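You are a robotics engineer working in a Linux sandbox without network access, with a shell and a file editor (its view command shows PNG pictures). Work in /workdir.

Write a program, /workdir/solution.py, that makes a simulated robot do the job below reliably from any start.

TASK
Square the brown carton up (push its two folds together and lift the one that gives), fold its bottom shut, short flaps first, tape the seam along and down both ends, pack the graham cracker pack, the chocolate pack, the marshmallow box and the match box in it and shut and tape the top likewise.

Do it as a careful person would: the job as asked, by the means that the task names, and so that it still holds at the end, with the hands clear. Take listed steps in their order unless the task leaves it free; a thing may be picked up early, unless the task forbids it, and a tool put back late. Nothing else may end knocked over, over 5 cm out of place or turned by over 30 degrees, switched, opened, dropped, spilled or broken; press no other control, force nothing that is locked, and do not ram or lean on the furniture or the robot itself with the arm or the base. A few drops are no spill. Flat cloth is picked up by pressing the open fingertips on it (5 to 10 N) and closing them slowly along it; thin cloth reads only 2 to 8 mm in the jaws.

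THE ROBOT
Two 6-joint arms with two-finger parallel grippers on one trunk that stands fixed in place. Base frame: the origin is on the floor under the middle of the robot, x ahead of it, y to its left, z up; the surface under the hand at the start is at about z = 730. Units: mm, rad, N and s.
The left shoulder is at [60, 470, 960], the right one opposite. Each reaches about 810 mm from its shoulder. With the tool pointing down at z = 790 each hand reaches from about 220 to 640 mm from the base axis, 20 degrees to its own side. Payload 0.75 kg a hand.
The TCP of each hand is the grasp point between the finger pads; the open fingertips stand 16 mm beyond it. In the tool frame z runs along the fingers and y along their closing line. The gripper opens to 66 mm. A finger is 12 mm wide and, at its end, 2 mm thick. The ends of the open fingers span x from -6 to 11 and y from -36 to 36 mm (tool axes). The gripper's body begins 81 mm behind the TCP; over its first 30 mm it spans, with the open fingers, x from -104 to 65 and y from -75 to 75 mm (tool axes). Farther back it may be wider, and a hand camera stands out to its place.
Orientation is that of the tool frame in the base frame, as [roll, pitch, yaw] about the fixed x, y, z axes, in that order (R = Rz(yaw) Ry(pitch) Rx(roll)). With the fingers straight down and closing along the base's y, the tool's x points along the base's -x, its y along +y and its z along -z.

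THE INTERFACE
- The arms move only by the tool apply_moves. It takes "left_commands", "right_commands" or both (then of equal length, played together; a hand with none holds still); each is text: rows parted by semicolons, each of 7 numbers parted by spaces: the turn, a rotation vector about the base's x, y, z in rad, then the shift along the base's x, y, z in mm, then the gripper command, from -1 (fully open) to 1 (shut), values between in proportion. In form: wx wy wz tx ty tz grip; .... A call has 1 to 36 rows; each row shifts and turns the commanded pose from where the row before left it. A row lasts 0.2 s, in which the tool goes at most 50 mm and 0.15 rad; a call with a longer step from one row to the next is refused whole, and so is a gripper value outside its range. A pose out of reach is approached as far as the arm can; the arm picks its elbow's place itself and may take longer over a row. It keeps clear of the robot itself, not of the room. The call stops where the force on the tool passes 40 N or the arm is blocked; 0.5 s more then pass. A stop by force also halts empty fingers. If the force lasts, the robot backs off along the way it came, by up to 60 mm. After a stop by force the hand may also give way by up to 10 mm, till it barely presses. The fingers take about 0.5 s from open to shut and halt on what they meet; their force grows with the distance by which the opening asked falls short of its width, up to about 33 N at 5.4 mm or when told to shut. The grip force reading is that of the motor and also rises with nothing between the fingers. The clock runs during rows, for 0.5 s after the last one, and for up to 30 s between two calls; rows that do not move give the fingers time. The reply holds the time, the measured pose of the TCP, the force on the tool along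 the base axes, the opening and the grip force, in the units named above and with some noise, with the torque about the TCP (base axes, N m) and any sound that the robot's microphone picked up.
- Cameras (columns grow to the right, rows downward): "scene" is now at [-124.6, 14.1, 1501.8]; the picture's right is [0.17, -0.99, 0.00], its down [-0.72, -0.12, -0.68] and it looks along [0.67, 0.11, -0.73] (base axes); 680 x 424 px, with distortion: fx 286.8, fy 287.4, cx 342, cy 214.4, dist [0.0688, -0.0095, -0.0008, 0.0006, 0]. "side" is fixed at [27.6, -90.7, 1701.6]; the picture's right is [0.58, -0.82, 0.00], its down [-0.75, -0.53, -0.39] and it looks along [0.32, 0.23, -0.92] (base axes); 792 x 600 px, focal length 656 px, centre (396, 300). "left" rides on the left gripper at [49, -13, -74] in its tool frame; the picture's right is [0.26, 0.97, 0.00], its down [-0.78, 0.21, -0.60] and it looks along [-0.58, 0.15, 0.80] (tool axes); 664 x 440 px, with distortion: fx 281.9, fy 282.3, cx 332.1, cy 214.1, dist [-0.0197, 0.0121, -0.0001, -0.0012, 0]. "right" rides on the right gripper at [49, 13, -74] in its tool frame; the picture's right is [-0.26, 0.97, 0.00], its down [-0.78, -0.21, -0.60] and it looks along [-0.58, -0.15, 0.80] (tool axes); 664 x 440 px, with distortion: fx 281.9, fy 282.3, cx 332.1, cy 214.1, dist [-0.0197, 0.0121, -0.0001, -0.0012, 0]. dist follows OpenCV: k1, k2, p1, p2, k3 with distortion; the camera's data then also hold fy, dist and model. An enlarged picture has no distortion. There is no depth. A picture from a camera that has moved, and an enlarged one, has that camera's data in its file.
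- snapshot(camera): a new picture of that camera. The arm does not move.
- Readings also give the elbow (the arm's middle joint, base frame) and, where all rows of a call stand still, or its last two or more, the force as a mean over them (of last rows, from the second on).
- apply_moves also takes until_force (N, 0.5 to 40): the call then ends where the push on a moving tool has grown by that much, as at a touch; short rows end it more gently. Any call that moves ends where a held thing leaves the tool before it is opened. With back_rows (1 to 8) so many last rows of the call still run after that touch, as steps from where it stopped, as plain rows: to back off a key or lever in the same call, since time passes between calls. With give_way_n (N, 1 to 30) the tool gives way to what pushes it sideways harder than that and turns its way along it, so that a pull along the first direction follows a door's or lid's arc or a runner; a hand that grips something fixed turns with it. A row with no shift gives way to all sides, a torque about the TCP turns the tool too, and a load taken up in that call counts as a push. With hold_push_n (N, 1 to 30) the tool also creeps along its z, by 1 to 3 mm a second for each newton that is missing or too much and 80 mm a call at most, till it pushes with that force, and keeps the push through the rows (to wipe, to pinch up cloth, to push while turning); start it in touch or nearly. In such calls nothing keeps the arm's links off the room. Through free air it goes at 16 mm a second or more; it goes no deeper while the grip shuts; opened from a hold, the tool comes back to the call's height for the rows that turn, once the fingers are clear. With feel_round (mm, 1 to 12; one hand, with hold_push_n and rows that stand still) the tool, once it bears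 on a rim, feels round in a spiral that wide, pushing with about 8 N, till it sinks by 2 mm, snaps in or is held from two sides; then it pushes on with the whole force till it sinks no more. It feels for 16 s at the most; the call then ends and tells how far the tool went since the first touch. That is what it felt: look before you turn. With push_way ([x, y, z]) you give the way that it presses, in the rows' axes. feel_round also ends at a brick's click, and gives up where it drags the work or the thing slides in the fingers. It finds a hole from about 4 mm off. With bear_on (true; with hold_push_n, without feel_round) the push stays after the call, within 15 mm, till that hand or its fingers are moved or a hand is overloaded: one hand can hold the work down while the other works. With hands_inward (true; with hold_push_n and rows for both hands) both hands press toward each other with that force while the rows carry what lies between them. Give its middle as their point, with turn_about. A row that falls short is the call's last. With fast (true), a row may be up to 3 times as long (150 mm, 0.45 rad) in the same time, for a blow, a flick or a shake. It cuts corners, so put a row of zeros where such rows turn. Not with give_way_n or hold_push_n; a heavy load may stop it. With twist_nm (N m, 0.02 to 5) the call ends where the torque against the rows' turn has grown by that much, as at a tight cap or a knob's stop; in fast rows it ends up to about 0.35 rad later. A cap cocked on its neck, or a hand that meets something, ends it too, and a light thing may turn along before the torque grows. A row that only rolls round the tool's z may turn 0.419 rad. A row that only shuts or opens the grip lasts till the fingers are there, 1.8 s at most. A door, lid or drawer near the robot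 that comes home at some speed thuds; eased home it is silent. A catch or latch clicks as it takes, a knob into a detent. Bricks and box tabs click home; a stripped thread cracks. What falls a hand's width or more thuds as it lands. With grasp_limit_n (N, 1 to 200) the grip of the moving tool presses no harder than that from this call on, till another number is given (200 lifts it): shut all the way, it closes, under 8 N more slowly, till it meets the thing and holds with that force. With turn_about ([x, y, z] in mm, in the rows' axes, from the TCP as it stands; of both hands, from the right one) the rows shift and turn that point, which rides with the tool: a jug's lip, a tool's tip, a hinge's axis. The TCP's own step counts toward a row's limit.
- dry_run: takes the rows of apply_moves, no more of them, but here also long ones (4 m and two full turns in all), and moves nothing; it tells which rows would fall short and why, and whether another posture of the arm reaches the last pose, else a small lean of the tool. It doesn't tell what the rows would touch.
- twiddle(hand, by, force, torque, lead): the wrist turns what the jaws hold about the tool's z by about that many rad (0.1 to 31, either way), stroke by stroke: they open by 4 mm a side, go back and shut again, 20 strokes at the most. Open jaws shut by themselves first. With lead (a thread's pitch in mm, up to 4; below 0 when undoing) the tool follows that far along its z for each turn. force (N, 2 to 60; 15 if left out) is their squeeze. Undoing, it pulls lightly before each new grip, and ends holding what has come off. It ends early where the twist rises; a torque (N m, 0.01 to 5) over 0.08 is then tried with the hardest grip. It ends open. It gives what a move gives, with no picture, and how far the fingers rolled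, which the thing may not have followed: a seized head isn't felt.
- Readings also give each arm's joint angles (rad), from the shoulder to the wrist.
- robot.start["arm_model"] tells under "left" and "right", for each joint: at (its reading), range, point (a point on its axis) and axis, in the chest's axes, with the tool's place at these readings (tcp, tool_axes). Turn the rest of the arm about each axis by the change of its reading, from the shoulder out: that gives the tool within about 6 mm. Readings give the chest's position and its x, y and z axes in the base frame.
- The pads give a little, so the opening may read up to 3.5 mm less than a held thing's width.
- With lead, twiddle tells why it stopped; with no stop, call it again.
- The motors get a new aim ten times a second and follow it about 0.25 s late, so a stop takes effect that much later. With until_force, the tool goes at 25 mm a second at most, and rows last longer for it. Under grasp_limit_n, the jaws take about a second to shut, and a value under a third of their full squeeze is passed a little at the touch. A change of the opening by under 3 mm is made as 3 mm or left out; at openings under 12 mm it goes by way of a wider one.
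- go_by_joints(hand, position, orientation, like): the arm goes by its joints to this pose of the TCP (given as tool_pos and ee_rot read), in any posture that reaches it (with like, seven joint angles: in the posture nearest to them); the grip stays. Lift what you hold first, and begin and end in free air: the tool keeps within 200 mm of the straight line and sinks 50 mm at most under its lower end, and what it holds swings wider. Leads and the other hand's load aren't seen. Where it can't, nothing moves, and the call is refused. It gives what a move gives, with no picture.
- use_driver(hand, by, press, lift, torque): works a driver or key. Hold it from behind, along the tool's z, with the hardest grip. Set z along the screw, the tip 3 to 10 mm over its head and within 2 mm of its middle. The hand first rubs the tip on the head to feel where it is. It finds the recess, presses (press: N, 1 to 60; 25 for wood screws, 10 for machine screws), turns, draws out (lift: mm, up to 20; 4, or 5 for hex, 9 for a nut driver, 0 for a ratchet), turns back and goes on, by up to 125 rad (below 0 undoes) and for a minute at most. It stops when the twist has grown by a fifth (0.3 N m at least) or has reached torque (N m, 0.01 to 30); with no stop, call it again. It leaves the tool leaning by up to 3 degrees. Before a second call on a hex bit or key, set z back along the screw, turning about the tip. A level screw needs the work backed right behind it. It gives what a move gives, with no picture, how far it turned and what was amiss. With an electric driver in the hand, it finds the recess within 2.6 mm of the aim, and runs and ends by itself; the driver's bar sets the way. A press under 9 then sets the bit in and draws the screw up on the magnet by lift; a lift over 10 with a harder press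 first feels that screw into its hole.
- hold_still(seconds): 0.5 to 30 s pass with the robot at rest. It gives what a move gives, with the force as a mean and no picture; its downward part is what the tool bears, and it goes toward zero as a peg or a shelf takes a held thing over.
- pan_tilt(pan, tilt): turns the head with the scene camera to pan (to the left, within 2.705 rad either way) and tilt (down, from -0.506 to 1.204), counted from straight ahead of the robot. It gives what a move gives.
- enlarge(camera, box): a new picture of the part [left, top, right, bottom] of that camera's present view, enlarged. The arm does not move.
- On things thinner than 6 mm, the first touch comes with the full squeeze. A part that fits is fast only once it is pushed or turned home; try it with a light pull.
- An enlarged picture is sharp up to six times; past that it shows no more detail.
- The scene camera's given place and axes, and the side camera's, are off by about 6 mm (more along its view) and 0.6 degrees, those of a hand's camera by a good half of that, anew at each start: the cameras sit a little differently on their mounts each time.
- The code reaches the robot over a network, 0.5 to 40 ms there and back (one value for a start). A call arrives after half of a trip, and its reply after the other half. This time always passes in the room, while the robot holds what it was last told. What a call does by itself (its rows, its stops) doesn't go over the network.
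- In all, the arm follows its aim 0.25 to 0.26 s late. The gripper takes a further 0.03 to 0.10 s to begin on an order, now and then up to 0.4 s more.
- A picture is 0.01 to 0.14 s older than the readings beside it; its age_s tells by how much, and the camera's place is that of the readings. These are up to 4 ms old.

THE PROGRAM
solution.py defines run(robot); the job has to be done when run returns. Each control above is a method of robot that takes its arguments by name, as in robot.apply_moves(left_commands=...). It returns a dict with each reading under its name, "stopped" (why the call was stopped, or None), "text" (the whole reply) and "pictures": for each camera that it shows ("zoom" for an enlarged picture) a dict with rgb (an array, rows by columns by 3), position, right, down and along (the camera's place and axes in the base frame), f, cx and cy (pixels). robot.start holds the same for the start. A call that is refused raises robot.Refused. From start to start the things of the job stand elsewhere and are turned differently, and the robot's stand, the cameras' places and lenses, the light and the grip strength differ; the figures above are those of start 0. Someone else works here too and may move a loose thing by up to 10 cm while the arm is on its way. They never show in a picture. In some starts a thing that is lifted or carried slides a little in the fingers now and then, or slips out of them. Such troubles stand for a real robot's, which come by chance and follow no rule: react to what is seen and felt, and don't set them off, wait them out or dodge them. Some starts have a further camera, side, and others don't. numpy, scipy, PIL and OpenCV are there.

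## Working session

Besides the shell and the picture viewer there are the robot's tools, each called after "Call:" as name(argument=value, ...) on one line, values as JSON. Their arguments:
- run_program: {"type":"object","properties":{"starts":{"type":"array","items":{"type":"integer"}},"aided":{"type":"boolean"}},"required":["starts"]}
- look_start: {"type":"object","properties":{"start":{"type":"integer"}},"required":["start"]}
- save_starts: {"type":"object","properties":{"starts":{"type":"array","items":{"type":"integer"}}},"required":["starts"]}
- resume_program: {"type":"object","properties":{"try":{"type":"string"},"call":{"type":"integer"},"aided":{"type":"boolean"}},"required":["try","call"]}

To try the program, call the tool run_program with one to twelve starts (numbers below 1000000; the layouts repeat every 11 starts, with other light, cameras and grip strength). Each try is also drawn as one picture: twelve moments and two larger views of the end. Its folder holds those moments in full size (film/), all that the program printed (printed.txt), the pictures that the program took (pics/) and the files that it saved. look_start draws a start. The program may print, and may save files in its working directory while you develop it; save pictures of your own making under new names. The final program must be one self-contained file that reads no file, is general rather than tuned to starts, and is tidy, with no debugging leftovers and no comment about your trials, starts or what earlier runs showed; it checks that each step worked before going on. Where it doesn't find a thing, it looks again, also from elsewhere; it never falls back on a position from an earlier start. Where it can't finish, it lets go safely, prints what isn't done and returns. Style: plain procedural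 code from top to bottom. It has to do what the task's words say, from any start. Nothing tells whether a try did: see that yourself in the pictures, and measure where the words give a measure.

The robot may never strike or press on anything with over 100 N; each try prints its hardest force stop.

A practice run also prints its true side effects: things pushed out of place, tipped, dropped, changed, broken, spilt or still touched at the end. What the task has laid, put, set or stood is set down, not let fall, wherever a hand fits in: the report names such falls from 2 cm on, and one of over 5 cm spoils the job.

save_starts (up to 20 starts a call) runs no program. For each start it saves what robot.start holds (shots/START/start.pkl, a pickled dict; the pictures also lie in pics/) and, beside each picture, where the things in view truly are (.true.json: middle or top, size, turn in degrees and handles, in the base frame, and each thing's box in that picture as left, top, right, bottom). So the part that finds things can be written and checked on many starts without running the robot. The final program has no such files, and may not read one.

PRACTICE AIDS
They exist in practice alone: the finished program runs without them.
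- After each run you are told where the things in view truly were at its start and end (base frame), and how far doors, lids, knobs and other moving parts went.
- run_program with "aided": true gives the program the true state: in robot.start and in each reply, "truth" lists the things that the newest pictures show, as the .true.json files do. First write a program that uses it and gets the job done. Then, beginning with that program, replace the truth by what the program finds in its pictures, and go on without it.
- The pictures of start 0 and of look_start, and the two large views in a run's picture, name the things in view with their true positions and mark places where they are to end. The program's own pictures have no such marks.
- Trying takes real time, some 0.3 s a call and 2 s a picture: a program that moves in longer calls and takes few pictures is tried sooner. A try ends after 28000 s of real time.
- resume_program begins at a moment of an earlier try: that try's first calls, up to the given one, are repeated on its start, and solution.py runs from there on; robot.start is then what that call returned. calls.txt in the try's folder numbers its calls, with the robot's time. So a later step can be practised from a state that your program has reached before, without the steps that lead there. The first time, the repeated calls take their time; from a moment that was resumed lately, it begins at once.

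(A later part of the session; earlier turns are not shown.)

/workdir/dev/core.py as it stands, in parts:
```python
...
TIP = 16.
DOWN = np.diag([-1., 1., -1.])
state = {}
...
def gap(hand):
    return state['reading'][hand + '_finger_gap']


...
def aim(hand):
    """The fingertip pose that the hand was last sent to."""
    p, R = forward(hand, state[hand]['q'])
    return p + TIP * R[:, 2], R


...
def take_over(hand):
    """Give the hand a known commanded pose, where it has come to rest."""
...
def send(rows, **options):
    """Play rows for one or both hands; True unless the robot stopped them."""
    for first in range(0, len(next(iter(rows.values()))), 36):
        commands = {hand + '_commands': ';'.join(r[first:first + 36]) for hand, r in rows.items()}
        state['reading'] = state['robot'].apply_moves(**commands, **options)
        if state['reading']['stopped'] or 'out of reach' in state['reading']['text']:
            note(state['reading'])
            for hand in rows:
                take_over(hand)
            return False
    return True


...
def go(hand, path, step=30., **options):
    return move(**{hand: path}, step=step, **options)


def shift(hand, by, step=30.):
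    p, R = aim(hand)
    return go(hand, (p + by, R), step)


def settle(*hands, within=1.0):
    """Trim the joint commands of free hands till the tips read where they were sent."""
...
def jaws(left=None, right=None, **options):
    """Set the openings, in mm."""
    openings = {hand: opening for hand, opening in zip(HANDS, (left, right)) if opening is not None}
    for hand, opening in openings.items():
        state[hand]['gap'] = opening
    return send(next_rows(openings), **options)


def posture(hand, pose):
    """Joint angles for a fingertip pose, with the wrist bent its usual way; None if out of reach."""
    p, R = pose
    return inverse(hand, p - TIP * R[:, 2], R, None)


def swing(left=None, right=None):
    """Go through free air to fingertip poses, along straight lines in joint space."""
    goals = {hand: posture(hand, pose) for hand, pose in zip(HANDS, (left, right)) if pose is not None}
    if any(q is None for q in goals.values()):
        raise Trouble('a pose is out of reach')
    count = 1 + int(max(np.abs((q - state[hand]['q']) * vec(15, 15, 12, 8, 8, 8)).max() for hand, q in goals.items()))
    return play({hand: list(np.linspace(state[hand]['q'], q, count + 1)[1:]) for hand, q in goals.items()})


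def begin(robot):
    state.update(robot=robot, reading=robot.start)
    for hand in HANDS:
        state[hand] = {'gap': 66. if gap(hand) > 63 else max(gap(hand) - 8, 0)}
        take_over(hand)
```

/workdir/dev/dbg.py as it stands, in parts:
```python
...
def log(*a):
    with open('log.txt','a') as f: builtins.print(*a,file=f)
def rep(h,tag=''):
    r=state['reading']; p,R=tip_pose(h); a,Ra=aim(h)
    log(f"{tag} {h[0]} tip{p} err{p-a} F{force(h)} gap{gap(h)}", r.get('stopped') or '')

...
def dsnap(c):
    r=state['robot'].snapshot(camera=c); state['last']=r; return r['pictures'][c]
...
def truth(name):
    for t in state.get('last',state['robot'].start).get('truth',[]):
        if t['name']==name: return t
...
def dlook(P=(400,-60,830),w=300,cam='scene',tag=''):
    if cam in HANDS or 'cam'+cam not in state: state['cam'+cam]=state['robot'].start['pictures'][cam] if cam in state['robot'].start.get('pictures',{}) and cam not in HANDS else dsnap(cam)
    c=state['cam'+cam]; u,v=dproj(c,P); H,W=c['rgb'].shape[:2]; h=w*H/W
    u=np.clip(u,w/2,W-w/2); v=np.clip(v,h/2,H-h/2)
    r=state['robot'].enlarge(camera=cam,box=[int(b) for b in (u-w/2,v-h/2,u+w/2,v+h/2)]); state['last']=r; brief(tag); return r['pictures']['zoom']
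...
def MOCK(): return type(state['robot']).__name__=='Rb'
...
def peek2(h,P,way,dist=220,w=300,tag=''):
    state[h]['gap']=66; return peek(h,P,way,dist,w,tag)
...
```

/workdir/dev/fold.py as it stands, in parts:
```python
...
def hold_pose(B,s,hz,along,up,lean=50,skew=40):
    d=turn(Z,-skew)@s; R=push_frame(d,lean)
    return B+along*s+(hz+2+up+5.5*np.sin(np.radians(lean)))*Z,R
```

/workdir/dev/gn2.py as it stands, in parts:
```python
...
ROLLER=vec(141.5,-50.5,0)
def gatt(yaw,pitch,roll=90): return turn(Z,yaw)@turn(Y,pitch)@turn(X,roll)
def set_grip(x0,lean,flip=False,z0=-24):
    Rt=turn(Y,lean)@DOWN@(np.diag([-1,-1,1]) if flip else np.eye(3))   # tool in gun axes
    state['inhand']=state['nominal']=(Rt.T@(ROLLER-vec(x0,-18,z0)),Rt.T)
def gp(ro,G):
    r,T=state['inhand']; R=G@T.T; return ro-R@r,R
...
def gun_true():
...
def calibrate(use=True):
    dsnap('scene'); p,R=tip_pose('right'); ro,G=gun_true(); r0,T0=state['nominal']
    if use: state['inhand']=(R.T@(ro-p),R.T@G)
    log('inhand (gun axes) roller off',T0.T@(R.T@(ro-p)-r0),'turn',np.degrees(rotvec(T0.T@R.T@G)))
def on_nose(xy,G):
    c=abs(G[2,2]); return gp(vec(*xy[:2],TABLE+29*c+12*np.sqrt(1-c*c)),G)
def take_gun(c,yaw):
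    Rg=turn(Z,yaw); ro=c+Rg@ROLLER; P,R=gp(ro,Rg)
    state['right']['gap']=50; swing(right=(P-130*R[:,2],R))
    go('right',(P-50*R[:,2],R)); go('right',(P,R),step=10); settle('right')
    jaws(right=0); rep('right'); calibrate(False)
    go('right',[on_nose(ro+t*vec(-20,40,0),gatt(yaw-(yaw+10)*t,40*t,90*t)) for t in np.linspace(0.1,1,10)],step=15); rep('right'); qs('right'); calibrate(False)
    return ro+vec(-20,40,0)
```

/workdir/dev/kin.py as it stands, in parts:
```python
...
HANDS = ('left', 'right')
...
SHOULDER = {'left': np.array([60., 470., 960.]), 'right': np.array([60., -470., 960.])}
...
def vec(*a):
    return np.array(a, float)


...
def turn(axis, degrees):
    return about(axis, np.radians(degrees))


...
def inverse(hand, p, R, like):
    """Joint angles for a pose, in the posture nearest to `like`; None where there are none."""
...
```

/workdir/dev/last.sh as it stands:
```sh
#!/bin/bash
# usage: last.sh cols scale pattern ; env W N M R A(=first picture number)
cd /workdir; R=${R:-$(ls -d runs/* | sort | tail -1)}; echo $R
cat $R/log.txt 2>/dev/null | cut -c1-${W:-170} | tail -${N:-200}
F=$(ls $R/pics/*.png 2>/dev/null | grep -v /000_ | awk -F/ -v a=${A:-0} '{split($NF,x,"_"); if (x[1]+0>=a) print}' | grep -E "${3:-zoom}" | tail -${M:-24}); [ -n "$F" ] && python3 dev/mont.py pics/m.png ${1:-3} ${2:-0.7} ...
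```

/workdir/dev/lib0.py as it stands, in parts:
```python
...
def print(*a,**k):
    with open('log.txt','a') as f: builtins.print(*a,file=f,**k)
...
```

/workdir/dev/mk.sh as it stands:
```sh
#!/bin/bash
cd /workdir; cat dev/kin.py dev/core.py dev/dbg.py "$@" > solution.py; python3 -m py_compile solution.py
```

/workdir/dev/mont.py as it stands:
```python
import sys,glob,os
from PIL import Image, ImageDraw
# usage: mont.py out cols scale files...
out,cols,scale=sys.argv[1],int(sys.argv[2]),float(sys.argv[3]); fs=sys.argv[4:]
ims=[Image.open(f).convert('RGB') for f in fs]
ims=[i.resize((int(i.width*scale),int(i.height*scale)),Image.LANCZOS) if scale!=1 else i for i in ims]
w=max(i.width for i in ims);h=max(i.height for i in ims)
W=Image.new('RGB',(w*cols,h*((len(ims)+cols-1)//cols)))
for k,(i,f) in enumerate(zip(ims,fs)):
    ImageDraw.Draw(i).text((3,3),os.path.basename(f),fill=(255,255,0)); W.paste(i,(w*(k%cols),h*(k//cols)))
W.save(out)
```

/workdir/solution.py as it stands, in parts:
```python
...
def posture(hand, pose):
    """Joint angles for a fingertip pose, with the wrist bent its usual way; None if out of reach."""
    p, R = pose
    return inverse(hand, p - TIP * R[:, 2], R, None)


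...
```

Call:
resume_program(try="044_start10", call=190, aided=true)

```text
start 10: the program ran to its end; ended at 348 s after 38 calls; force stops 0; side effects: campfire box back bottom is still touched; campfire box front bottom is still touched; campfire gun is still touched; picture: runs/051_start10/film.png
truly, at the start (base frame, mm): brown carton middle [460.0, 10.0, 732.0], turned -90.0 degrees; graham cracker pack middle [320.0, 268.0, 750.0], turned 77.0 degrees; brown carton inside top [415.0, 10.0, 813.0], turned -90.0 degrees; chocolate pack middle [426.0, 298.0, 743.0], turned 97.0 degrees; marshmallow box middle [516.0, 245.0, 751.0], turned -89.0 degrees; match box middle [670.0, 260.0, 743.0], turned 36.0 degrees; brown carton front bottom flap middle [369.0, 10.0, 732.0], turned to 0.0 degrees (shut 90.0, open 0.0); brown carton left bottom flap middle [373.0, 45.0, 738.0], turned to 0.0 degrees (shut 90.0, open 0.0); brown carton back bottom flap middle [369.0, -150.0, 741.0], turned to 0.0 degrees (shut 90.0, open 0.0); brown carton left wall middle [460.0, 45.0, 738.0], turned to 2.0 degrees (shut 90.0, open 0.0); brown carton back wall middle [460.0, -150.0, 741.0], turned to 178.0 degrees (shut 90.0, open 0.0); brown carton right bottom flap middle [373.0, -185.0, 735.0], turned to -0.0 degrees (shut 90.0, open 0.0); brown carton left top flap middle [547.0, 45.0, 738.0], turned to 0.0 degrees (shut 90.0, open 0.0); brown carton front top flap middle [551.0, 10.0, 732.0], turned to 0.0 degrees (shut 90.0, open 0.0); brown carton back top flap middle [551.0, -150.0, 741.0], turned to 0.0 degrees (shut 90.0, open 0.0)
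truly, at the end (base frame, mm): brown carton middle [404.0, 2.0, 861.0], turned 175.0 degrees; graham cracker pack middle [320.0, 268.0, 750.0], turned 77.0 degrees; brown carton inside top [397.0, -80.0, 906.0], turned 175.0 degrees; chocolate pack middle [426.0, 298.0, 743.0], turned 97.0 degrees; marshmallow box middle [516.0, 245.0, 751.0], turned -89.0 degrees; match box middle [670.0, 260.0, 743.0], turned 36.0 degrees; brown carton right bottom flap middle [319.0, -74.0, 908.0], turned to 90.0 degrees (shut 90.0, open 0.0); brown carton back bottom flap middle [389.0, -120.0, 912.0], turned to 90.3 degrees (shut 90.0, open 0.0); brown carton front bottom flap middle [401.0, -39.0, 912.0], turned to 90.3 degrees (shut 90.0, open 0.0); brown carton right wall middle [279.0, -69.0, 861.0], turned to 88.5 degrees (shut 90.0, open 0.0); red tape gun middle [603.0, -103.0, 864.0], turned -168.0 degrees; brown carton back wall middle [386.0, -161.0, 861.0], turned to 91.5 degrees (shut 90.0, open 0.0); brown carton left bottom flap middle [471.0, -86.0, 908.0], turned to 90.0 degrees (shut 90.0, open 0.0); brown carton left wall middle [511.0, -90.0, 861.0], turned to 88.5 degrees (shut 90.0, open 0.0); brown carton right top flap middle [279.0, -69.0, 774.0], turned to -0.0 degrees (shut 90.0, open 0.0); brown carton back top flap middle [386.0, -161.0, 770.0], turned to -0.3 degrees (shut 90.0, open 0.0)
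truly, parts that move: brown carton front bottom flap turns from 90 (shut) to 0 (open) degrees: 0 at the start, 0 to 90.3 on the way, 90.3 at the end; brown carton left bottom flap turns from 90 (shut) to 0 (open) degrees: 0 at the start, 0 to 90 on the way, 90 at the end; brown carton back bottom flap turns from 90 (shut) to 0 (open) degrees: 0 at the start, 0 to 90.3 on the way, 90.3 at the end; brown carton left wall turns from 90 (shut) to 0 (open) degrees: 2 at the start, 2 to 88.9 on the way, 88.5 at the end; brown carton back wall turns from 90 (shut) to 0 (open) degrees: 178 at the start, 91.1 to 178 on the way, 91.5 at the end; brown carton right bottom flap turns from 90 (shut) to 0 (open) degrees: -0 at the start, -0 to 90 on the way, 90 at the end; brown carton left top flap turns from 90 (shut) to 0 (open) degrees: 0 at the start, 0 to 0 on the way, 0 at the end; brown carton front top flap turns from 90 (shut) to 0 (open) degrees: 0 at the start, 0 to 2 on the way, 2 at the end
```

```bash
cd /workdir && W=220 dev/last.sh 2 0.8 | grep -v ASTRAY
```

```text
runs/051_start10
 q [-1.18, 0.52, 1.54, 1.0, 0.35, -1.24] cmd-meas mrad [3, 31, 18, -2, -1, 12] aim-meas [0, 32, 19, -6, -1, 16] mm [ -1.   6. -26.] F [-1. -0. 16.]
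 r tip[ 399.9 -448.   733.6] err[-0.4 -0.7 -1.4] F[4.1 1.2 7.4] gap21.6 
inhand (gun axes) roller off [0.6 0.2 1.6] turn [ 0.1 -0.1  0.3]
 r tip[ 462.4 -353.6  910.3] err[ 1.1 -1.7  2.3] F[ 1.8 -0.7  2.3] gap21.6 
  q right [-0.2, 0.9, 1.63, 1.43, 1.99, -0.32]
inhand (gun axes) roller off [ -3.6 -10.6  12.7] turn [-3.1 -3.4 -0.5]
 q [-0.19, 0.74, 1.35, 1.83, 1.9, 0.77] cmd-meas mrad [2, -49, -21, 19, 0, -5] aim-meas [-1, -4, -2, 15, 0, -9] mm [-3.  1. 31.] F [ 5. -2. -6.]
 q [-0.12, -0.56, 2.7, 1.6, 2.02, 0.17] cmd-meas mrad [5, -15, 3, 16, -5, -20] aim-meas [2, -7, 4, 12, -5, -24] mm [-1.  1.  3.] F [ 4. -2. -5.]
 q [0.05, 0.1, 2.07, 1.94, 1.75, 0.83] cmd-meas mrad [0, -9, -17, 18, 0, -2] aim-meas [-3, -15, 2, 14, 0, -6] mm [ 1. -1. 10.] F [-5. -0. -5.]
 q [0.1, 0.66, 1.21, 2.03, 1.46, 1.39] cmd-meas mrad [2, -13, -22, 15, -4, 5] aim-meas [-1, -11, -3, 11, -4, 1] mm [-1. -0. 17.] F [-8. -1. -4.]
 q [0.37, 0.87, 0.84, 2.08, 1.15, 1.41] cmd-meas mrad [0, -16, -28, 5, -1, 13] aim-meas [-3, -12, -9, 9, -1, 9] mm [-4. -2. 22.] F [-10.  -4.  -5.]
 q [0.34, 1.01, 0.67, 2.06, 1.08, 1.6] cmd-meas mrad [-1, -21, -19, 9, -5, 11] aim-meas [2, -16, 0, 13, -5, 7] mm [-2. -3. 23.] F [-12.  -5.  -4.]
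 q [0.35, 1.03, 0.75, 2.11, 1.13, 1.5] cmd-meas mrad [-1, -10, -17, 10, 8, 10] aim-meas [2, -5, -16, 6, -2, 14] mm [-2. -2. 16.] F [ 2.  1. -2.]
 q [0.35, 1.09, 0.76, 2.14, 1.16, 1.44] cmd-meas mrad [-1, -15, -5, 15, 12, 0] aim-meas [2, -9, -3, 11, 2, 4] mm [-2. -2. 15.] F [ 1.  1. -2.]
 q [0.35, 1.09, 0.75, 2.11, 1.13, 1.5] cmd-meas mrad [-1, -114, -36, 3, -1, 19] aim-meas [2, -61, -17, 7, -1, 15] mm [-13.  -6.  93.] F [ 10.   3. -12.]
   STOP stopped in row 3 (right hand): the arm was blocked; the commanded pose is now the measured one []
 q [0.35, 1.1, 0.84, 2.11, 1.17, 1.37] cmd-meas mrad [0, -30, -10, 0, 5, 0] aim-meas [0, 0, 0, 0, 0, 0] mm [-0. -1. 13.] F [ 3.  0. -2.]
   STOP stopped in row 5 (right hand): the arm was blocked; the commanded pose is now the measured one []
 q [0.36, 1.1, 0.98, 2.11, 1.23, 1.19] cmd-meas mrad [0, -29, -10, 0, 5, 0] aim-meas [0, 0, 0, 0, 0, 0] mm [ 0.  0. 10.] F [ 3.  2. -0.]
   STOP stopped in row 6 (right hand): the arm was blocked; the commanded pose is now the measured one []
 q [0.36, 1.07, 1.05, 2.12, 1.25, 1.15] cmd-meas mrad [0, -29, -10, 0, 5, 0] aim-meas [0, 0, 0, 0, 0, 0] mm [-1.  1.  4.] F [3. 1. 3.]
 q [-1.17, 0.52, 1.54, 1.06, 0.35, -1.3] cmd-meas mrad [0, 40, 24, -41, 3, 52] aim-meas [-3, 41, 25, -45, 3, 56] mm [ -5.   8. -36.] F [-0. -1.  5.]
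 q [-1.17, 0.52, 1.53, 1.08, 0.35, -1.33] cmd-meas mrad [1, 45, 29, -39, -1, 52] aim-meas [-1, 46, 31, -43, -1, 56] mm [ -5.  10. -42.] F [ 1. -2.  4.]
 q [-1.17, 0.52, 1.54, 1.11, 0.34, -1.36] cmd-meas mrad [0, 53, 28, -42, 1, 54] aim-meas [-2, 54, 29, -46, 1, 58] mm [ -5.  10. -46.] F [ 1. -3.  6.]
 q [-1.17, 0.52, 1.54, 1.14, 0.33, -1.39] cmd-meas mrad [0, 60, 25, -49, 1, 60] aim-meas [-2, 61, 26, -53, 1, 64] mm [ -5.  10. -49.] F [-0. -2.  6.]
 q [-1.17, 0.52, 1.55, 1.18, 0.33, -1.43] cmd-meas mrad [1, 67, 23, -58, -1, 70] aim-meas [-2, 68, 25, -62, -1, 74] mm [ -5.  10. -53.] F [-0. -1.  8.]
 q [-1.17, 0.52, 1.55, 1.2, 0.33, -1.45] cmd-meas mrad [1, 67, 26, -58, 0, 70] aim-meas [-1, 68, 28, -62, 0, 74] mm [ -5.  11. -55.] F [ 0. -1.  8.]
 q [-1.17, 0.53, 1.55, 1.23, 0.32, -1.48] cmd-meas mrad [2, 70, 26, -55, -1, 67] aim-meas [0, 72, 28, -59, -1, 71] mm [ -5.  12. -57.] F [ 0. -1.  9.]
 q [-1.17, 0.53, 1.55, 1.26, 0.32, -1.51] cmd-meas mrad [1, 74, 24, -61, 2, 73] aim-meas [-1, 75, 25, -65, 2, 77] mm [ -5.  12. -58.] F [ 0. -1. 10.]
 q [-1.17, 0.54, 1.56, 1.29, 0.32, -1.54] cmd-meas mrad [2, 78, 21, -66, -1, 79] aim-meas [0, 80, 22, -70, -1, 83] mm [ -5.  12. -60.] F [-0. -1. 11.]
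 q [-1.17, 0.54, 1.56, 1.33, 0.31, -1.59] cmd-meas mrad [1, 83, 20, -76, -1, 93] aim-meas [-1, 85, 22, -80, -1, 97] mm [ -6.  12. -63.] F [-0. -0. 13.]
 q [-1.17, 0.54, 1.56, 1.35, 0.31, -1.62] cmd-meas mrad [2, 88, 22, -76, -3, 93] aim-meas [-1, 90, 23, -80, -3, 97] mm [ -6.  13. -67.] F [ 0. -1. 13.]
 q [-1.17, 0.54, 1.56, 1.39, 0.31, -1.65] cmd-meas mrad [2, 94, 21, -79, -4, 97] aim-meas [-1, 96, 23, -83, -4, 101] mm [ -6.  13. -70.] F [ 0. -1. 15.]
```

```bash
cd /workdir
python3 - <<'E'
import re
s=open('/workdir/dev/core.py').read()
s=s.replace("""            for hand in rows:
                take_over(hand)""","""            for hand in HANDS:
                take_over(hand)""")
open('/workdir/dev/core.py','w').write(s)
E
cat > dev/e23.py <<'E'
def run(robot):
    begin(robot); B,s=vec(401,-80,730),turn(Z,-5)@X; w=np.cross(Z,s); W=B+117*s+184*Z
    global brief,text; brief=lambda t='':0
    heard=[]
    def text():
        for l in state['reading'].get('text','').split('\n'):
            if l.startswith('heard'): heard.append(l[7:])
    def L(tag='',cam=None,always=True):
        dlook((400,-80,900),260,'side') if cam=='side' else dlook((400,-80,900),200,'scene') if cam else dsnap('scene')
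        ro,G=gun_true(); r=ro-W
        if always or heard: log(tag,'roller %.0f %.0f %.0f'%(r@s,r@w,r[2]),'pitch %.0f'%np.degrees(np.arctan2(-G[2,0],G[:,0]@s)),'tq',state['reading']['right_ft_torque'][1],'gap',gap('right'),heard)
        heard.clear()
    P=lambda out,dz,pitch,side=0: gp(W+out*s+dz*Z+side*w,gatt(-5,pitch))
    set_grip(-54,0,z0=-19)
    if MOCK(): swing(left=hold_pose(B,s,182,-45,0),right=P(30,-45,90))
    go('left',hold_pose(B,s,182,-45,-26),step=6); calibrate()
    go('right',P(20,-55,97),step=8); settle('right',within=2); calibrate(); go('right',P(20,-55,97),step=8); settle('right',within=2); L('free')
    for o,zs in ((5,range(-55,0,6)),(-4,range(-1,-60,-6)),(-20,range(-55,0,6))):
        go('right',P(o,zs[0],97),step=4); L('press%d'%o)
        for z in zs[1:]: go('right',P(o,z,97),step=4); L(' ',always=z==zs[-1] or z==zs[4])
    go('right',[P(20,-8,97),P(20,22,90),P(-8,22,80)],step=8); settle('right',within=2); calibrate(); L('above')
    go('right',P(-8,2,80),step=4); L('down'); go('right',P(-8,30,80),step=8); L('static',1)
    go('right',[P(-8,2,80),P(-45,2,80)],step=4); L('top')
    go('right',P(-45,25,80),step=8); shift('left',60*Z); go('left',(vec(330,250,1050),aim('left')[1])); x=-62; L('','side')
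    for side in (26,19,12,-26,-19,-12):
        go('right',P(x,22,80,side),step=8); settle('right',within=2); go('right',[P(x,2,80,side),P(x-20,2,80,side)],step=4); L('side%d'%side); x-=27.3; go('right',P(x,22,80,side),step=8)
    go('right',P(x,60,70,-150),step=12); L('','side')
    peek2('left',W-30*Z,vec(-.3,-.93,-.2),200,300)
E
dev/mk.sh dev/fold.py dev/gn2.py dev/e23.py; python3 -W ignore dev/mock.py 10 v 2>&1| grep -E "mock ok|line .* in (run|take)|Error|peek" -A1 | cut -c1-190
```

```text
mock ok 61 calls 88.7 s
inhand (gun axes) roller off [ 0. -0.  0.] turn [0. 0. 0.]
```

Call:
resume_program(try="045_start10", call=224, aided=true)

```text
start 10: the program ran to its end; ended at 453 s after 132 calls; force stops 0; side effects: campfire gun is still touched; picture: runs/052_start10/film.png
truly, at the start (base frame, mm): brown carton middle [460.0, 10.0, 732.0], turned -90.0 degrees; graham cracker pack middle [320.0, 268.0, 750.0], turned 77.0 degrees; brown carton inside top [415.0, 10.0, 813.0], turned -90.0 degrees; chocolate pack middle [426.0, 298.0, 743.0], turned 97.0 degrees; marshmallow box middle [516.0, 245.0, 751.0], turned -89.0 degrees; match box middle [670.0, 260.0, 743.0], turned 36.0 degrees; brown carton front bottom flap middle [369.0, 10.0, 732.0], turned to 0.0 degrees (shut 90.0, open 0.0); brown carton left bottom flap middle [373.0, 45.0, 738.0], turned to 0.0 degrees (shut 90.0, open 0.0); brown carton back bottom flap middle [369.0, -150.0, 741.0], turned to 0.0 degrees (shut 90.0, open 0.0); brown carton left wall middle [460.0, 45.0, 738.0], turned to 2.0 degrees (shut 90.0, open 0.0); brown carton back wall middle [460.0, -150.0, 741.0], turned to 178.0 degrees (shut 90.0, open 0.0); brown carton right bottom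 flap middle [373.0, -185.0, 735.0], turned to -0.0 degrees (shut 90.0, open 0.0); brown carton left top flap middle [547.0, 45.0, 738.0], turned to 0.0 degrees (shut 90.0, open 0.0); brown carton front top flap middle [551.0, 10.0, 732.0], turned to 0.0 degrees (shut 90.0, open 0.0); brown carton back top flap middle [551.0, -150.0, 741.0], turned to 0.0 degrees (shut 90.0, open 0.0)
truly, at the end (base frame, mm): brown carton middle [409.0, 0.0, 861.0], turned 175.0 degrees; graham cracker pack middle [320.0, 268.0, 750.0], turned 77.0 degrees; brown carton inside top [401.0, -82.0, 906.0], turned 175.0 degrees; chocolate pack middle [426.0, 298.0, 743.0], turned 97.0 degrees; marshmallow box middle [516.0, 245.0, 751.0], turned -89.0 degrees; match box middle [670.0, 260.0, 743.0], turned 36.0 degrees; red tape gun middle [277.0, -227.0, 1116.0], turned -14.0 degrees; brown carton left wall middle [516.0, -93.0, 861.0], turned to 88.9 degrees (shut 90.0, open 0.0); brown carton left bottom flap middle [476.0, -88.0, 908.0], turned to 90.0 degrees (shut 90.0, open 0.0); brown carton front bottom flap middle [405.0, -41.0, 912.0], turned to 90.3 degrees (shut 90.0, open 0.0); brown carton left top flap middle [516.0, -93.0, 774.0], turned to 0.0 degrees (shut 90.0, open 0.0); brown carton front top flap middle [409.0, -1.0, 770.0], turned to 0.6 degrees (shut 90.0, open 0.0); brown carton back bottom flap middle [395.0, -123.0, 912.0], turned to 90.3 degrees (shut 90.0, open 0.0); brown carton back wall middle [391.0, -163.0, 861.0], turned to 91.1 degrees (shut 90.0, open 0.0); brown carton right bottom flap middle [324.0, -76.0, 908.0], turned to 90.0 degrees (shut 90.0, open 0.0); brown carton back top flap middle [391.0, -162.0, 770.0], turned to 1.0 degrees (shut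 90.0, open 0.0)
truly, parts that move: brown carton front bottom flap turns from 90 (shut) to 0 (open) degrees: 0 at the start, 0 to 90.3 on the way, 90.3 at the end; brown carton left bottom flap turns from 90 (shut) to 0 (open) degrees: 0 at the start, 0 to 90.1 on the way, 90 at the end; brown carton back bottom flap turns from 90 (shut) to 0 (open) degrees: 0 at the start, 0 to 90.3 on the way, 90.3 at the end; brown carton left wall turns from 90 (shut) to 0 (open) degrees: 2 at the start, 2 to 88.9 on the way, 88.9 at the end; brown carton back wall turns from 90 (shut) to 0 (open) degrees: 178 at the start, 91.1 to 178 on the way, 91.1 at the end; brown carton right bottom flap turns from 90 (shut) to 0 (open) degrees: -0 at the start, -0 to 90 on the way, 90 at the end; brown carton left top flap turns from 90 (shut) to 0 (open) degrees: 0 at the start, 0 to 0 on the way, 0 at the end; brown carton front top flap turns from 90 (shut) to 0 (open) degrees: 0 at the start, 0 to 1.2 on the way, 0.6 at the end
```

```bash
cd /workdir && M=4 dev/last.sh 2 0.8 | grep -v ASTRAY
```

```text
runs/052_start10
inhand (gun axes) roller off [ 4.4 -7.2 12.3] turn [ 1.5 -5.4 -0.4]
inhand (gun axes) roller off [ 5.6 -7.3 13.3] turn [ 0.1 -5.4 -0.9]
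free roller 20 3 -57 pitch 97 tq 0.0 gap 21.6 []
press5 roller 13 -4 -58 pitch 95 tq -0.35 gap 21.9 []
  roller 13 -3 -38 pitch 95 tq -0.33 gap 21.9 []
  roller 11 -2 -10 pitch 95 tq -0.33 gap 21.9 []
press-4 roller 11 -5 -10 pitch 94 tq -0.6 gap 21.9 []
  roller 11 -0 -33 pitch 93 tq -0.51 gap 21.9 []
  roller 13 -1 -64 pitch 92 tq -0.53 gap 21.9 []
press-20 roller 12 -1 -70 pitch 88 tq -0.61 gap 23.0 []
  roller 11 0 -49 pitch 89 tq -0.52 gap 23.0 []
  roller 11 -3 -22 pitch 89 tq -0.59 gap 23.0 []
inhand (gun axes) roller off [ 7.9 -7.2  6.4] turn [-0.9 -3.1 -0.1]
above roller -10 7 19 pitch 80 tq 0.15 gap 21.9 []
down roller -10 4 12 pitch 80 tq 0.03 gap 21.9 ['rip']
static roller -12 0 26 pitch 80 tq 0.1 gap 21.6 []
top roller -46 -2 12 pitch 80 tq -0.06 gap 21.6 ['rip']
 roller -50 -4 18 pitch 81 tq 0.15 gap 21.6 []
side26 roller -81 32 13 pitch 79 tq -0.04 gap 21.6 []
side19 roller -109 21 12 pitch 79 tq -0.09 gap 21.6 []
side12 roller -135 14 12 pitch 79 tq -0.09 gap 21.6 ['snap, rip']
side-26 roller -165 -30 12 pitch 79 tq -0.05 gap 21.9 []
side-19 roller -190 -25 12 pitch 79 tq -0.08 gap 21.9 []
side-12 roller -216 -20 12 pitch 79 tq -0.08 gap 21.9 []
 roller -230 -164 53 pitch 72 tq 0.22 gap 21.9 ['snap']
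```

View /workdir/pics/m.png

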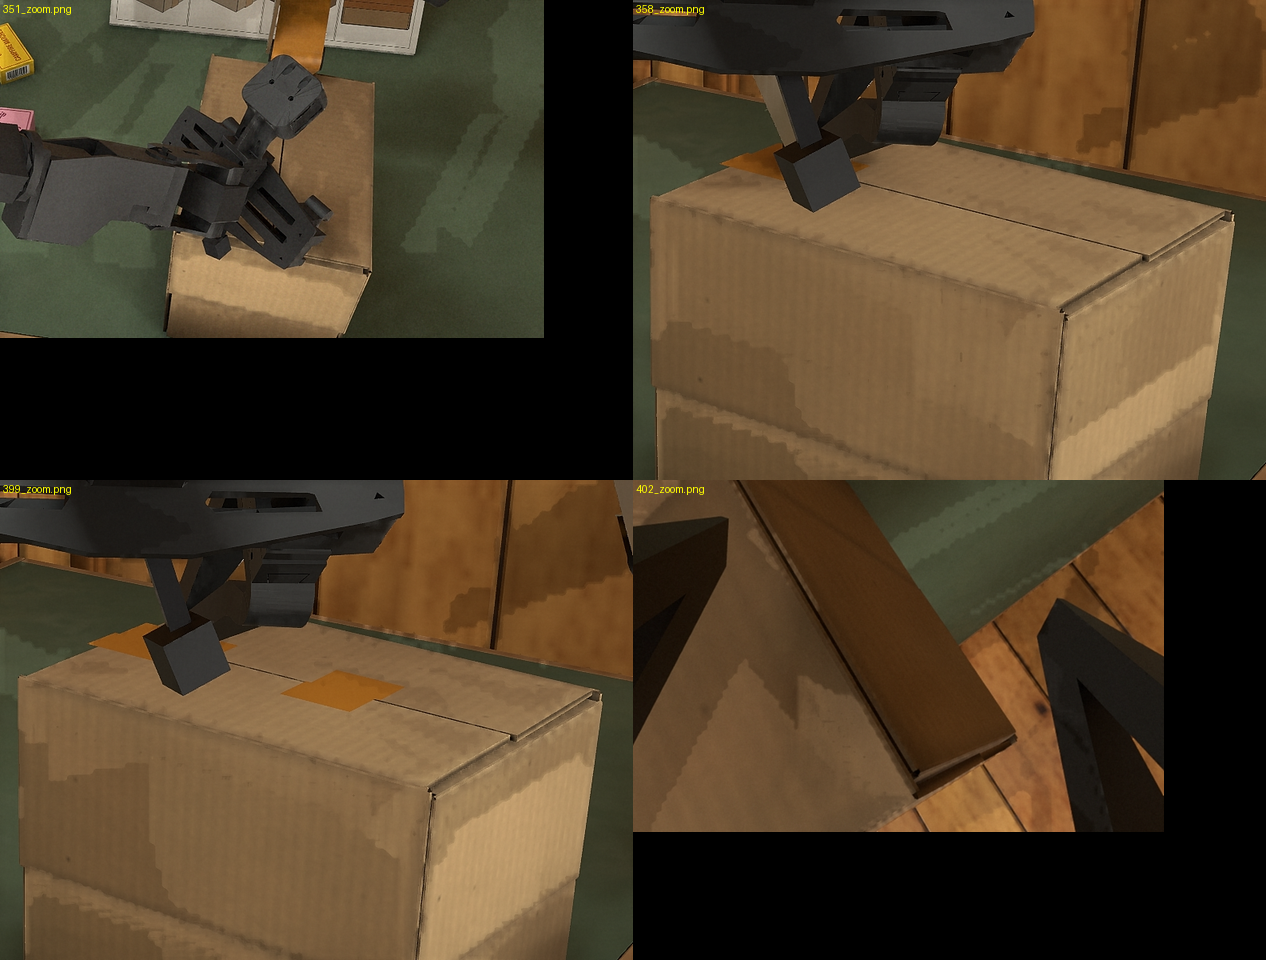

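```bash
cd /workdir
cat > dev/e24.py <<'E'
def pry(xy,tag):
    G=gatt(-10,35); go('right',[gp(vec(*xy,765),gatt(-10,60)),gp(vec(*xy,765),G)],step=15); settle('right',within=2); out=[]
    for z in range(742,690,-6):
        go('right',gp(vec(*xy,z),G),step=4); out.append('%.2f/%.1f'%(state['reading']['right_ft_torque'][1],gap('right')))
        if gap('right')>24: break
    log(tag,' '.join(out)); go('right',gp(vec(*xy,765),G),step=10); calibrate(False)
def regrip(xy,x0,z0):
    G=gatt(-10,74); go('right',gp(vec(*xy,760),G),step=15); settle('right',within=2); go('right',gp(vec(*xy,741),G),step=4); rep('right')
    jaws(right=30); calibrate(False); set_grip(x0,0,z0=z0); go('right',gp(vec(*xy,742),G),step=6); settle('right',within=2); calibrate(False); jaws(right=0); rep('right'); calibrate(False); dlook(vec(*xy,900),170)
    go('right',gp(vec(*xy,770),G),step=10); calibrate(False)
def run(robot):
    begin(robot); global brief; brief=lambda t='':0
    set_grip(-56,0,z0=-22); ro=take_gun(vec(474,-416,759),10); xy=(520,-380)
    pry(xy,'shallow'); regrip(xy,-58,-42); pry(xy,'mid'); regrip(xy,-62,-60); pry(xy,'deep')
E
dev/mk.sh dev/fold.py dev/gn2.py dev/e24.py; python3 -W ignore dev/mock.py 10 2>&1| grep -E "mock ok|line .* in (run|take|pry|regr)|Error|peek" -A1 | cut -c1-190
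```

```text
mock ok 51 calls 79.1 s
```

Call:
resume_program(try="044_start10", call=190, aided=true)

```text
start 10: the program ran to its end; ended at 381 s after 76 calls; force stops 0; side effects: campfire box back bottom is still touched; campfire box front bottom is still touched; campfire gun is still touched; picture: runs/053_start10/film.png
truly, at the start (base frame, mm): brown carton middle [460.0, 10.0, 732.0], turned -90.0 degrees; graham cracker pack middle [320.0, 268.0, 750.0], turned 77.0 degrees; brown carton inside top [415.0, 10.0, 813.0], turned -90.0 degrees; chocolate pack middle [426.0, 298.0, 743.0], turned 97.0 degrees; marshmallow box middle [516.0, 245.0, 751.0], turned -89.0 degrees; match box middle [670.0, 260.0, 743.0], turned 36.0 degrees; brown carton front bottom flap middle [369.0, 10.0, 732.0], turned to 0.0 degrees (shut 90.0, open 0.0); brown carton left bottom flap middle [373.0, 45.0, 738.0], turned to 0.0 degrees (shut 90.0, open 0.0); brown carton back bottom flap middle [369.0, -150.0, 741.0], turned to 0.0 degrees (shut 90.0, open 0.0); brown carton left wall middle [460.0, 45.0, 738.0], turned to 2.0 degrees (shut 90.0, open 0.0); brown carton back wall middle [460.0, -150.0, 741.0], turned to 178.0 degrees (shut 90.0, open 0.0); brown carton right bottom flap middle [373.0, -185.0, 735.0], turned to -0.0 degrees (shut 90.0, open 0.0); brown carton left top flap middle [547.0, 45.0, 738.0], turned to 0.0 degrees (shut 90.0, open 0.0); brown carton front top flap middle [551.0, 10.0, 732.0], turned to 0.0 degrees (shut 90.0, open 0.0); brown carton back top flap middle [551.0, -150.0, 741.0], turned to 0.0 degrees (shut 90.0, open 0.0)
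truly, at the end (base frame, mm): brown carton middle [409.0, 1.0, 861.0], turned 175.0 degrees; graham cracker pack middle [320.0, 268.0, 750.0], turned 77.0 degrees; brown carton inside top [401.0, -80.0, 906.0], turned 175.0 degrees; chocolate pack middle [426.0, 298.0, 743.0], turned 97.0 degrees; marshmallow box middle [516.0, 245.0, 751.0], turned -89.0 degrees; match box middle [670.0, 260.0, 743.0], turned 36.0 degrees; brown carton right bottom flap middle [324.0, -74.0, 908.0], turned to 89.6 degrees (shut 90.0, open 0.0); brown carton back bottom flap middle [395.0, -121.0, 913.0], turned to 88.1 degrees (shut 90.0, open 0.0); brown carton front bottom flap middle [405.0, -39.0, 915.0], turned to 86.2 degrees (shut 90.0, open 0.0); red tape gun middle [437.0, -320.0, 872.0], turned -7.0 degrees; brown carton right wall middle [284.0, -69.0, 861.0], turned to 88.9 degrees (shut 90.0, open 0.0); brown carton back wall middle [391.0, -161.0, 861.0], turned to 91.1 degrees (shut 90.0, open 0.0); brown carton right top flap middle [284.0, -69.0, 774.0], turned to -0.0 degrees (shut 90.0, open 0.0); brown carton back top flap middle [391.0, -162.0, 770.0], turned to -0.3 degrees (shut 90.0, open 0.0); brown carton front top flap middle [409.0, 0.0, 770.0], turned to 1.9 degrees (shut 90.0, open 0.0); brown carton left top flap middle [516.0, -91.0, 774.0], turned to 0.0 degrees (shut 90.0, open 0.0)
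truly, parts that move: brown carton front bottom flap turns from 90 (shut) to 0 (open) degrees: 0 at the start, 0 to 87.7 on the way, 86.2 at the end; brown carton left bottom flap turns from 90 (shut) to 0 (open) degrees: 0 at the start, 0 to 90 on the way, 89.6 at the end; brown carton back bottom flap turns from 90 (shut) to 0 (open) degrees: 0 at the start, 0 to 90.3 on the way, 88.1 at the end; brown carton left wall turns from 90 (shut) to 0 (open) degrees: 2 at the start, 2 to 88.9 on the way, 88.9 at the end; brown carton back wall turns from 90 (shut) to 0 (open) degrees: 178 at the start, 91.1 to 178 on the way, 91.1 at the end; brown carton right bottom flap turns from 90 (shut) to 0 (open) degrees: -0 at the start, -0 to 90 on the way, 89.6 at the end; brown carton left top flap turns from 90 (shut) to 0 (open) degrees: 0 at the start, 0 to 0 on the way, 0 at the end; brown carton front top flap turns from 90 (shut) to 0 (open) degrees: 0 at the start, 0 to 2 on the way, 1.9 at the end
```

```bash
cd /workdir && M=2 dev/last.sh 2 0.9 | grep -v ASTRAY
```

```text
runs/053_start10
 r tip[ 422.5 -443.1  737.8] err[0.5 0.4 0.8] F[ 4.1  1.6 -0.2] gap21.9 
inhand (gun axes) roller off [-1.1 -1.8 -1.7] turn [-0.1  0.3 -0.7]
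 r tip[ 478.8 -358.3  896.2] err[ 1.3 -1.5  2.3] F[ 2.2 -1.   2.8] gap21.9 
  q right [-0.26, 0.7, 1.89, 1.5, 1.62, -0.36]
inhand (gun axes) roller off [ -5.3 -11.8   9.7] turn [-3.7 -3.7 -0.6]
shallow -0.35/21.9 -0.55/21.9 -0.63/22.1 -0.64/22.7 -0.69/23.0 -0.72/23.5 -0.77/24.0 -0.82/24.6
inhand (gun axes) roller off [ -7.2 -16.9  -3.3] turn [-1.1 -0.1 -1.8]
 r tip[ 502.8 -353.   947.3] err[1.9 1.4 7.5] F[-6.2  1.   8.1] gap21.9 
inhand (gun axes) roller off [-27.3 -96.2  -0.7] turn [ -1.5  -0.2 -26.3]
inhand (gun axes) roller off [-28.2 -94.  -15.3] turn [ -4.5  -0.6 -25.8]
 r tip[ 505.1 -333.6  944.9] err[1.2 1.  2.2] F[ 3.  -1.3  0.2] gap28.6 
inhand (gun axes) roller off [-21.8 -85.4 -15.1] turn [ -6.2  -0.1 -22.8]
inhand (gun axes) roller off [  2.9 -41.8 -38.3] turn [-2.5  4.6 -9.4]
mid -0.43/21.9 -0.51/22.4 -0.58/22.7 -0.62/23.2 -0.66/23.5 -0.78/24.0 -0.77/24.6
inhand (gun axes) roller off [ -0.9 -17.1 -31.7] turn [-2.3  2.9 -1.9]
 r tip[ 506.9 -335.6  954.8] err[ 3.  -1.  13.1] F[-5.6  0.5  9.9] gap21.9 
inhand (gun axes) roller off [ -27.1 -100.   -19. ] turn [ -3.8  -0.  -27.1]
inhand (gun axes) roller off [-26.8 -95.2 -31.5] turn [ -3.2  -1.6 -25.5]
 r tip[ 507.1 -315.4  949.6] err[1.1 1.2 3. ] F[ 1.8 -0.4 -4. ] gap28.6 
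inhand (gun axes) roller off [-22.1 -88.4 -35.5] turn [ -1.1  -1.6 -23.2]
inhand (gun axes) roller off [  4.2 -42.  -55.1] turn [-3.4  4.3 -9.2]
deep -0.33/21.9 -0.47/22.1 -0.53/22.4 -0.56/22.7 -0.57/23.2 -0.67/23.5 -0.74/24.0 -0.78/24.6
inhand (gun axes) roller off [ -0.5 -17.3 -51.4] turn [-1.9  3.  -1.8]
```

View /workdir/pics/m.png

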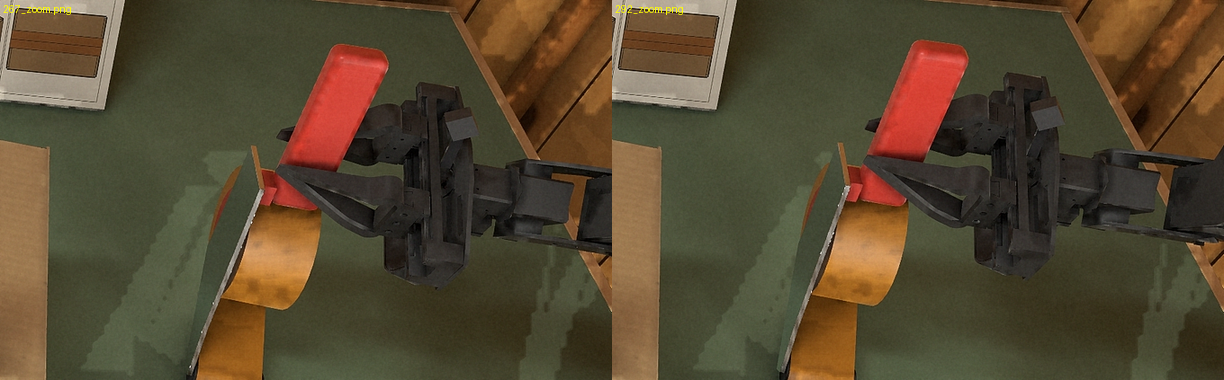

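```bash
cd /workdir
cat > dev/e25.py <<'E'
def trial(x0,lean,z0,flip=False):
    dsnap('scene'); t=truth('red tape gun'); c,yaw=vec(*t['centre']),t['yaw']; log('---',x0,lean,z0,c,yaw)
    set_grip(x0,lean,flip,z0); Rg=turn(Z,yaw); ro=c+Rg@ROLLER; P,R=gp(ro,Rg)
    state['right']['gap']=50; swing(right=(P-90*R[:,2],R)); go('right',(P-40*R[:,2],R)); go('right',(P,R),step=10); settle('right'); jaws(right=0)
    path=[on_nose(ro+t*vec(-20,20,0),gatt(yaw-(yaw+10)*t,45*t,90*t)) for t in np.linspace(0,1,11)]
    go('right',path[1:],step=15); xy=(ro+vec(-20,20,0))[:2]; G=gatt(-10,45)
    go('right',gp(vec(*xy,770),G)); calibrate(); go('right',gp(vec(*xy,755),G),step=8); settle('right',within=2); out=[]
    for z in range(748,670,-7):
        go('right',gp(vec(*xy,z),G),step=4); out.append('%.2f/%.1f'%(state['reading']['right_ft_torque'][1],gap('right')))
        if gap('right')>23.5: break
    log(' '.join(out)); go('right',gp(vec(*xy,765),G),step=10); calibrate()
    go('right',[on_nose(ro+t*vec(-20,20,0),gatt(yaw-(yaw+10)*t,45*t,90*t)) for t in np.linspace(1,0,11)],step=15); jaws(right=50); shift('right',90*Z); swing(right=(vec(300,-560,980),DOWN))
def run(robot):
    begin(robot); global brief; brief=lambda t='':0
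    trial(-68,24,-13); trial(-52,-24,-13); trial(-52,-45,-12); trial(-52,-60,-10,True)
E
dev/mk.sh dev/fold.py dev/gn2.py dev/e25.py; python3 -W ignore dev/mock.py 10 v 2>&1| grep -E "mock ok|line .* in (run|trial)|Error|peek" -A1 | cut -c1-190; grep -- --- /tmp/mock/log.txt
```

```text
    rb=Rb(); G['run'](rb); print('mock ok',rb.n,'calls',rb.r['t'],'s')
             ~~~~~~~~^^^^
  File "solution.py", line 443, in run
    trial(-68,24,-13); trial(-52,-24,-13); trial(-52,-45,-12); trial(-52,-60,-10,True)
--
  File "solution.py", line 432, in trial
    state['right']['gap']=50; swing(right=(P-90*R[:,2],R)); go('right',(P-40*R[:,2],R)); go('right',(P,R),step=10); settle('right'); jaws(right=0)
--- -68 24 -13 [ 474. -416.  759.] 10
--- -52 -24 -13 [ 474. -416.  759.] 10
```

```bash
cd /workdir && cat > /tmp/t.py <<'E'
exec(open('/workdir/solution.py').read())
for lean in (-24,-45,-60):
  for flip in (0,1):
    set_grip(-52,lean,flip,-12); c,yaw=vec(474,-416,759),10; Rg=turn(Z,yaw); ro=c+Rg@ROLLER; P,R=gp(ro,Rg)
    print(lean,flip,[None if q is None else np.round(q,2).tolist() for q in (posture('right',(P-d*R[:,2],R)) for d in (90,0))])
E
python3 /tmp/t.py
```

```text
-24 0 [[0.02, -0.01, 2.48, 0.23, 0.27, -0.37], [0.04, 0.36, 2.38, 1.76, 0.05, -1.88]]
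-24 1 [[0.02, -0.01, 2.48, 0.23, 0.27, 2.78], [0.04, 0.36, 2.38, 1.76, 0.05, 1.26]]
-45 0 [None, None]
-45 1 [[-0.07, 0.08, 2.83, 2.81, 0.56, 0.11], [0.0, 0.48, 2.58, 2.95, 0.71, 0.02]]
-60 0 [[-0.18, 0.57, 2.93, 2.83, 1.38, 3.02], None]
-60 1 [[-0.18, 0.57, 2.93, 2.83, 1.38, -0.12], [-0.03, 0.71, 2.63, 2.96, 1.24, -0.04]]
```

```bash
cd /workdir && python3 - <<'E'
s=open('/workdir/dev/core.py').read()
s=s.replace("def posture(hand, pose):","def posture(hand, pose, like=None):").replace("return inverse(hand, p - TIP * R[:, 2], R, None)","return inverse(hand, p - TIP * R[:, 2], R, like)")
s=s.replace("def swing(left=None, right=None):","def swing(left=None, right=None, like=None):").replace("goals = {hand: posture(hand, pose) for","goals = {hand: posture(hand, pose, like) for")
open('/workdir/dev/core.py','w').write(s)
s=open('/workdir/dev/e25.py').read()
s=s.replace("swing(right=(P-90*R[:,2],R));","swing(right=(P-90*R[:,2],R),like=np.zeros(6));").replace("trial(-68,24,-13); trial(-52,-24,-13); trial(-52,-45,-12); trial(-52,-60,-10,True)","trial(-68,24,-13); trial(-50,-42,-12); trial(-48,-55,-10)")
s=s.replace("swing(right=(vec(300,-560,980),DOWN))","swing(right=(vec(400,-400,980),DOWN))")
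open('/workdir/dev/e25.py','w').write(s)
E
dev/mk.sh dev/fold.py dev/gn2.py dev/e25.py; python3 -W ignore dev/mock.py 10 v 2>&1| grep -E "mock ok|line .* in (run|trial)|Error|peek" -A1 | cut -c1-190; grep -- --- /tmp/mock/log.txt
```

```text
    rb=Rb(); G['run'](rb); print('mock ok',rb.n,'calls',rb.r['t'],'s')
             ~~~~~~~~^^^^
  File "solution.py", line 443, in run
    trial(-68,24,-13); trial(-50,-42,-12); trial(-48,-55,-10)
--
  File "solution.py", line 435, in trial
    go('right',gp(vec(*xy,770),G)); calibrate(); go('right',gp(vec(*xy,755),G),step=8); settle('right',within=2); out=[]
--- -68 24 -13 [ 474. -416.  759.] 10
--- -50 -42 -12 [ 474. -416.  759.] 10
```

```bash
cd /workdir && sed -i 's/vec(-20,20,0)/vec(10,70,0)/g' dev/e25.py; dev/mk.sh dev/fold.py dev/gn2.py dev/e25.py; python3 -W ignore dev/mock.py 10 v 2>&1| grep -E "mock ok|line .* in (run|trial)|Error|peek" -A1 | cut -c1-190; grep -- --- /tmp/mock/log.txt
```

```text
    rb=Rb(); G['run'](rb); print('mock ok',rb.n,'calls',rb.r['t'],'s')
             ~~~~~~~~^^^^
  File "solution.py", line 443, in run
    trial(-68,24,-13); trial(-50,-42,-12); trial(-48,-55,-10)
--
  File "solution.py", line 435, in trial
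    go('right',gp(vec(*xy,770),G)); calibrate(); go('right',gp(vec(*xy,755),G),step=8); settle('right',within=2); out=[]
--- -68 24 -13 [ 474. -416.  759.] 10
--- -50 -42 -12 [ 474. -416.  759.] 10
```

```bash
cd /workdir && cat > /tmp/t.py <<'E'
exec(open('/workdir/solution.py').read())
set_grip(-50,-42,0,-12); c,yaw=vec(474,-416,759),10; Rg=turn(Z,yaw); ro=c+Rg@ROLLER
q=np.zeros(6)
for t in np.linspace(0,1,11):
    P,R=on_nose(ro+t*vec(10,70,0),gatt(yaw-(yaw+10)*t,45*t,90*t)); q=posture('right',(P,R),q); print(P,np.round(q,2).tolist())
for z in (770,755,700):
    print(posture('right',gp(vec(*(ro+vec(10,70,0))[:2],z),gatt(-10,45)),q))
E
python3 /tmp/t.py
```

```text
[ 427.9 -442.4  747. ] [0.01, 0.45, 2.55, -0.2, -0.6, 0.04]
[ 428.8 -427.2  768.9] [-0.0, 0.33, 2.51, -0.55, -0.4, 0.51]
[ 432.2 -412.5  790. ] [-0.02, 0.25, 2.45, -1.15, -0.33, 1.23]
[ 437.9 -398.8  809.8] [-0.03, 0.22, 2.39, -1.61, -0.4, 1.85]
[ 445.8 -386.1  828.1] [-0.05, 0.21, 2.32, -1.8, -0.51, 2.2]
[ 455.7 -374.7  844.7] [-0.06, 0.21, 2.27, -1.84, -0.61, 2.43]
[ 467.3 -364.7  859.5] [-0.07, 0.23, 2.22, -1.82, -0.69, 2.59]
[ 480.3 -356.2  872.4] [-0.07, 0.24, 2.19, -1.75, -0.74, 2.73]
[ 494.2 -349.3  883.4] [-0.07, 0.26, 2.16, -1.65, -0.76, 2.84]
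[ 508.7 -343.9  892.7] [-0.05, 0.27, 2.16, -1.52, -0.77, 2.94]
[ 523.5 -339.8  900.4] [-0.03, 0.28, 2.15, -1.37, -0.75, 3.01]
None
None
[-0.   0.4  2.2 -1.2 -0.8  2.8]
```

```bash
cd /workdir && sed -i 's/45\*t/30*t/g; s/gatt(-10,45)/gatt(-10,30)/' dev/e25.py; dev/mk.sh dev/fold.py dev/gn2.py dev/e25.py; python3 -W ignore dev/mock.py 10 v 2>&1| grep -E "mock ok|line .* in (run|trial)|Error|peek" -A1 | cut -c1-190; grep -- --- /tmp/mock/log.txt
```

```text
mock ok 78 calls 136.8 s
--- -68 24 -13 [ 474. -416.  759.] 10
--- -68 24 -13 [ 474. -416.  759.] 10
--- -50 -42 -12 [ 474. -416.  759.] 10
--- -48 -55 -10 [ 474. -416.  759.] 10
```

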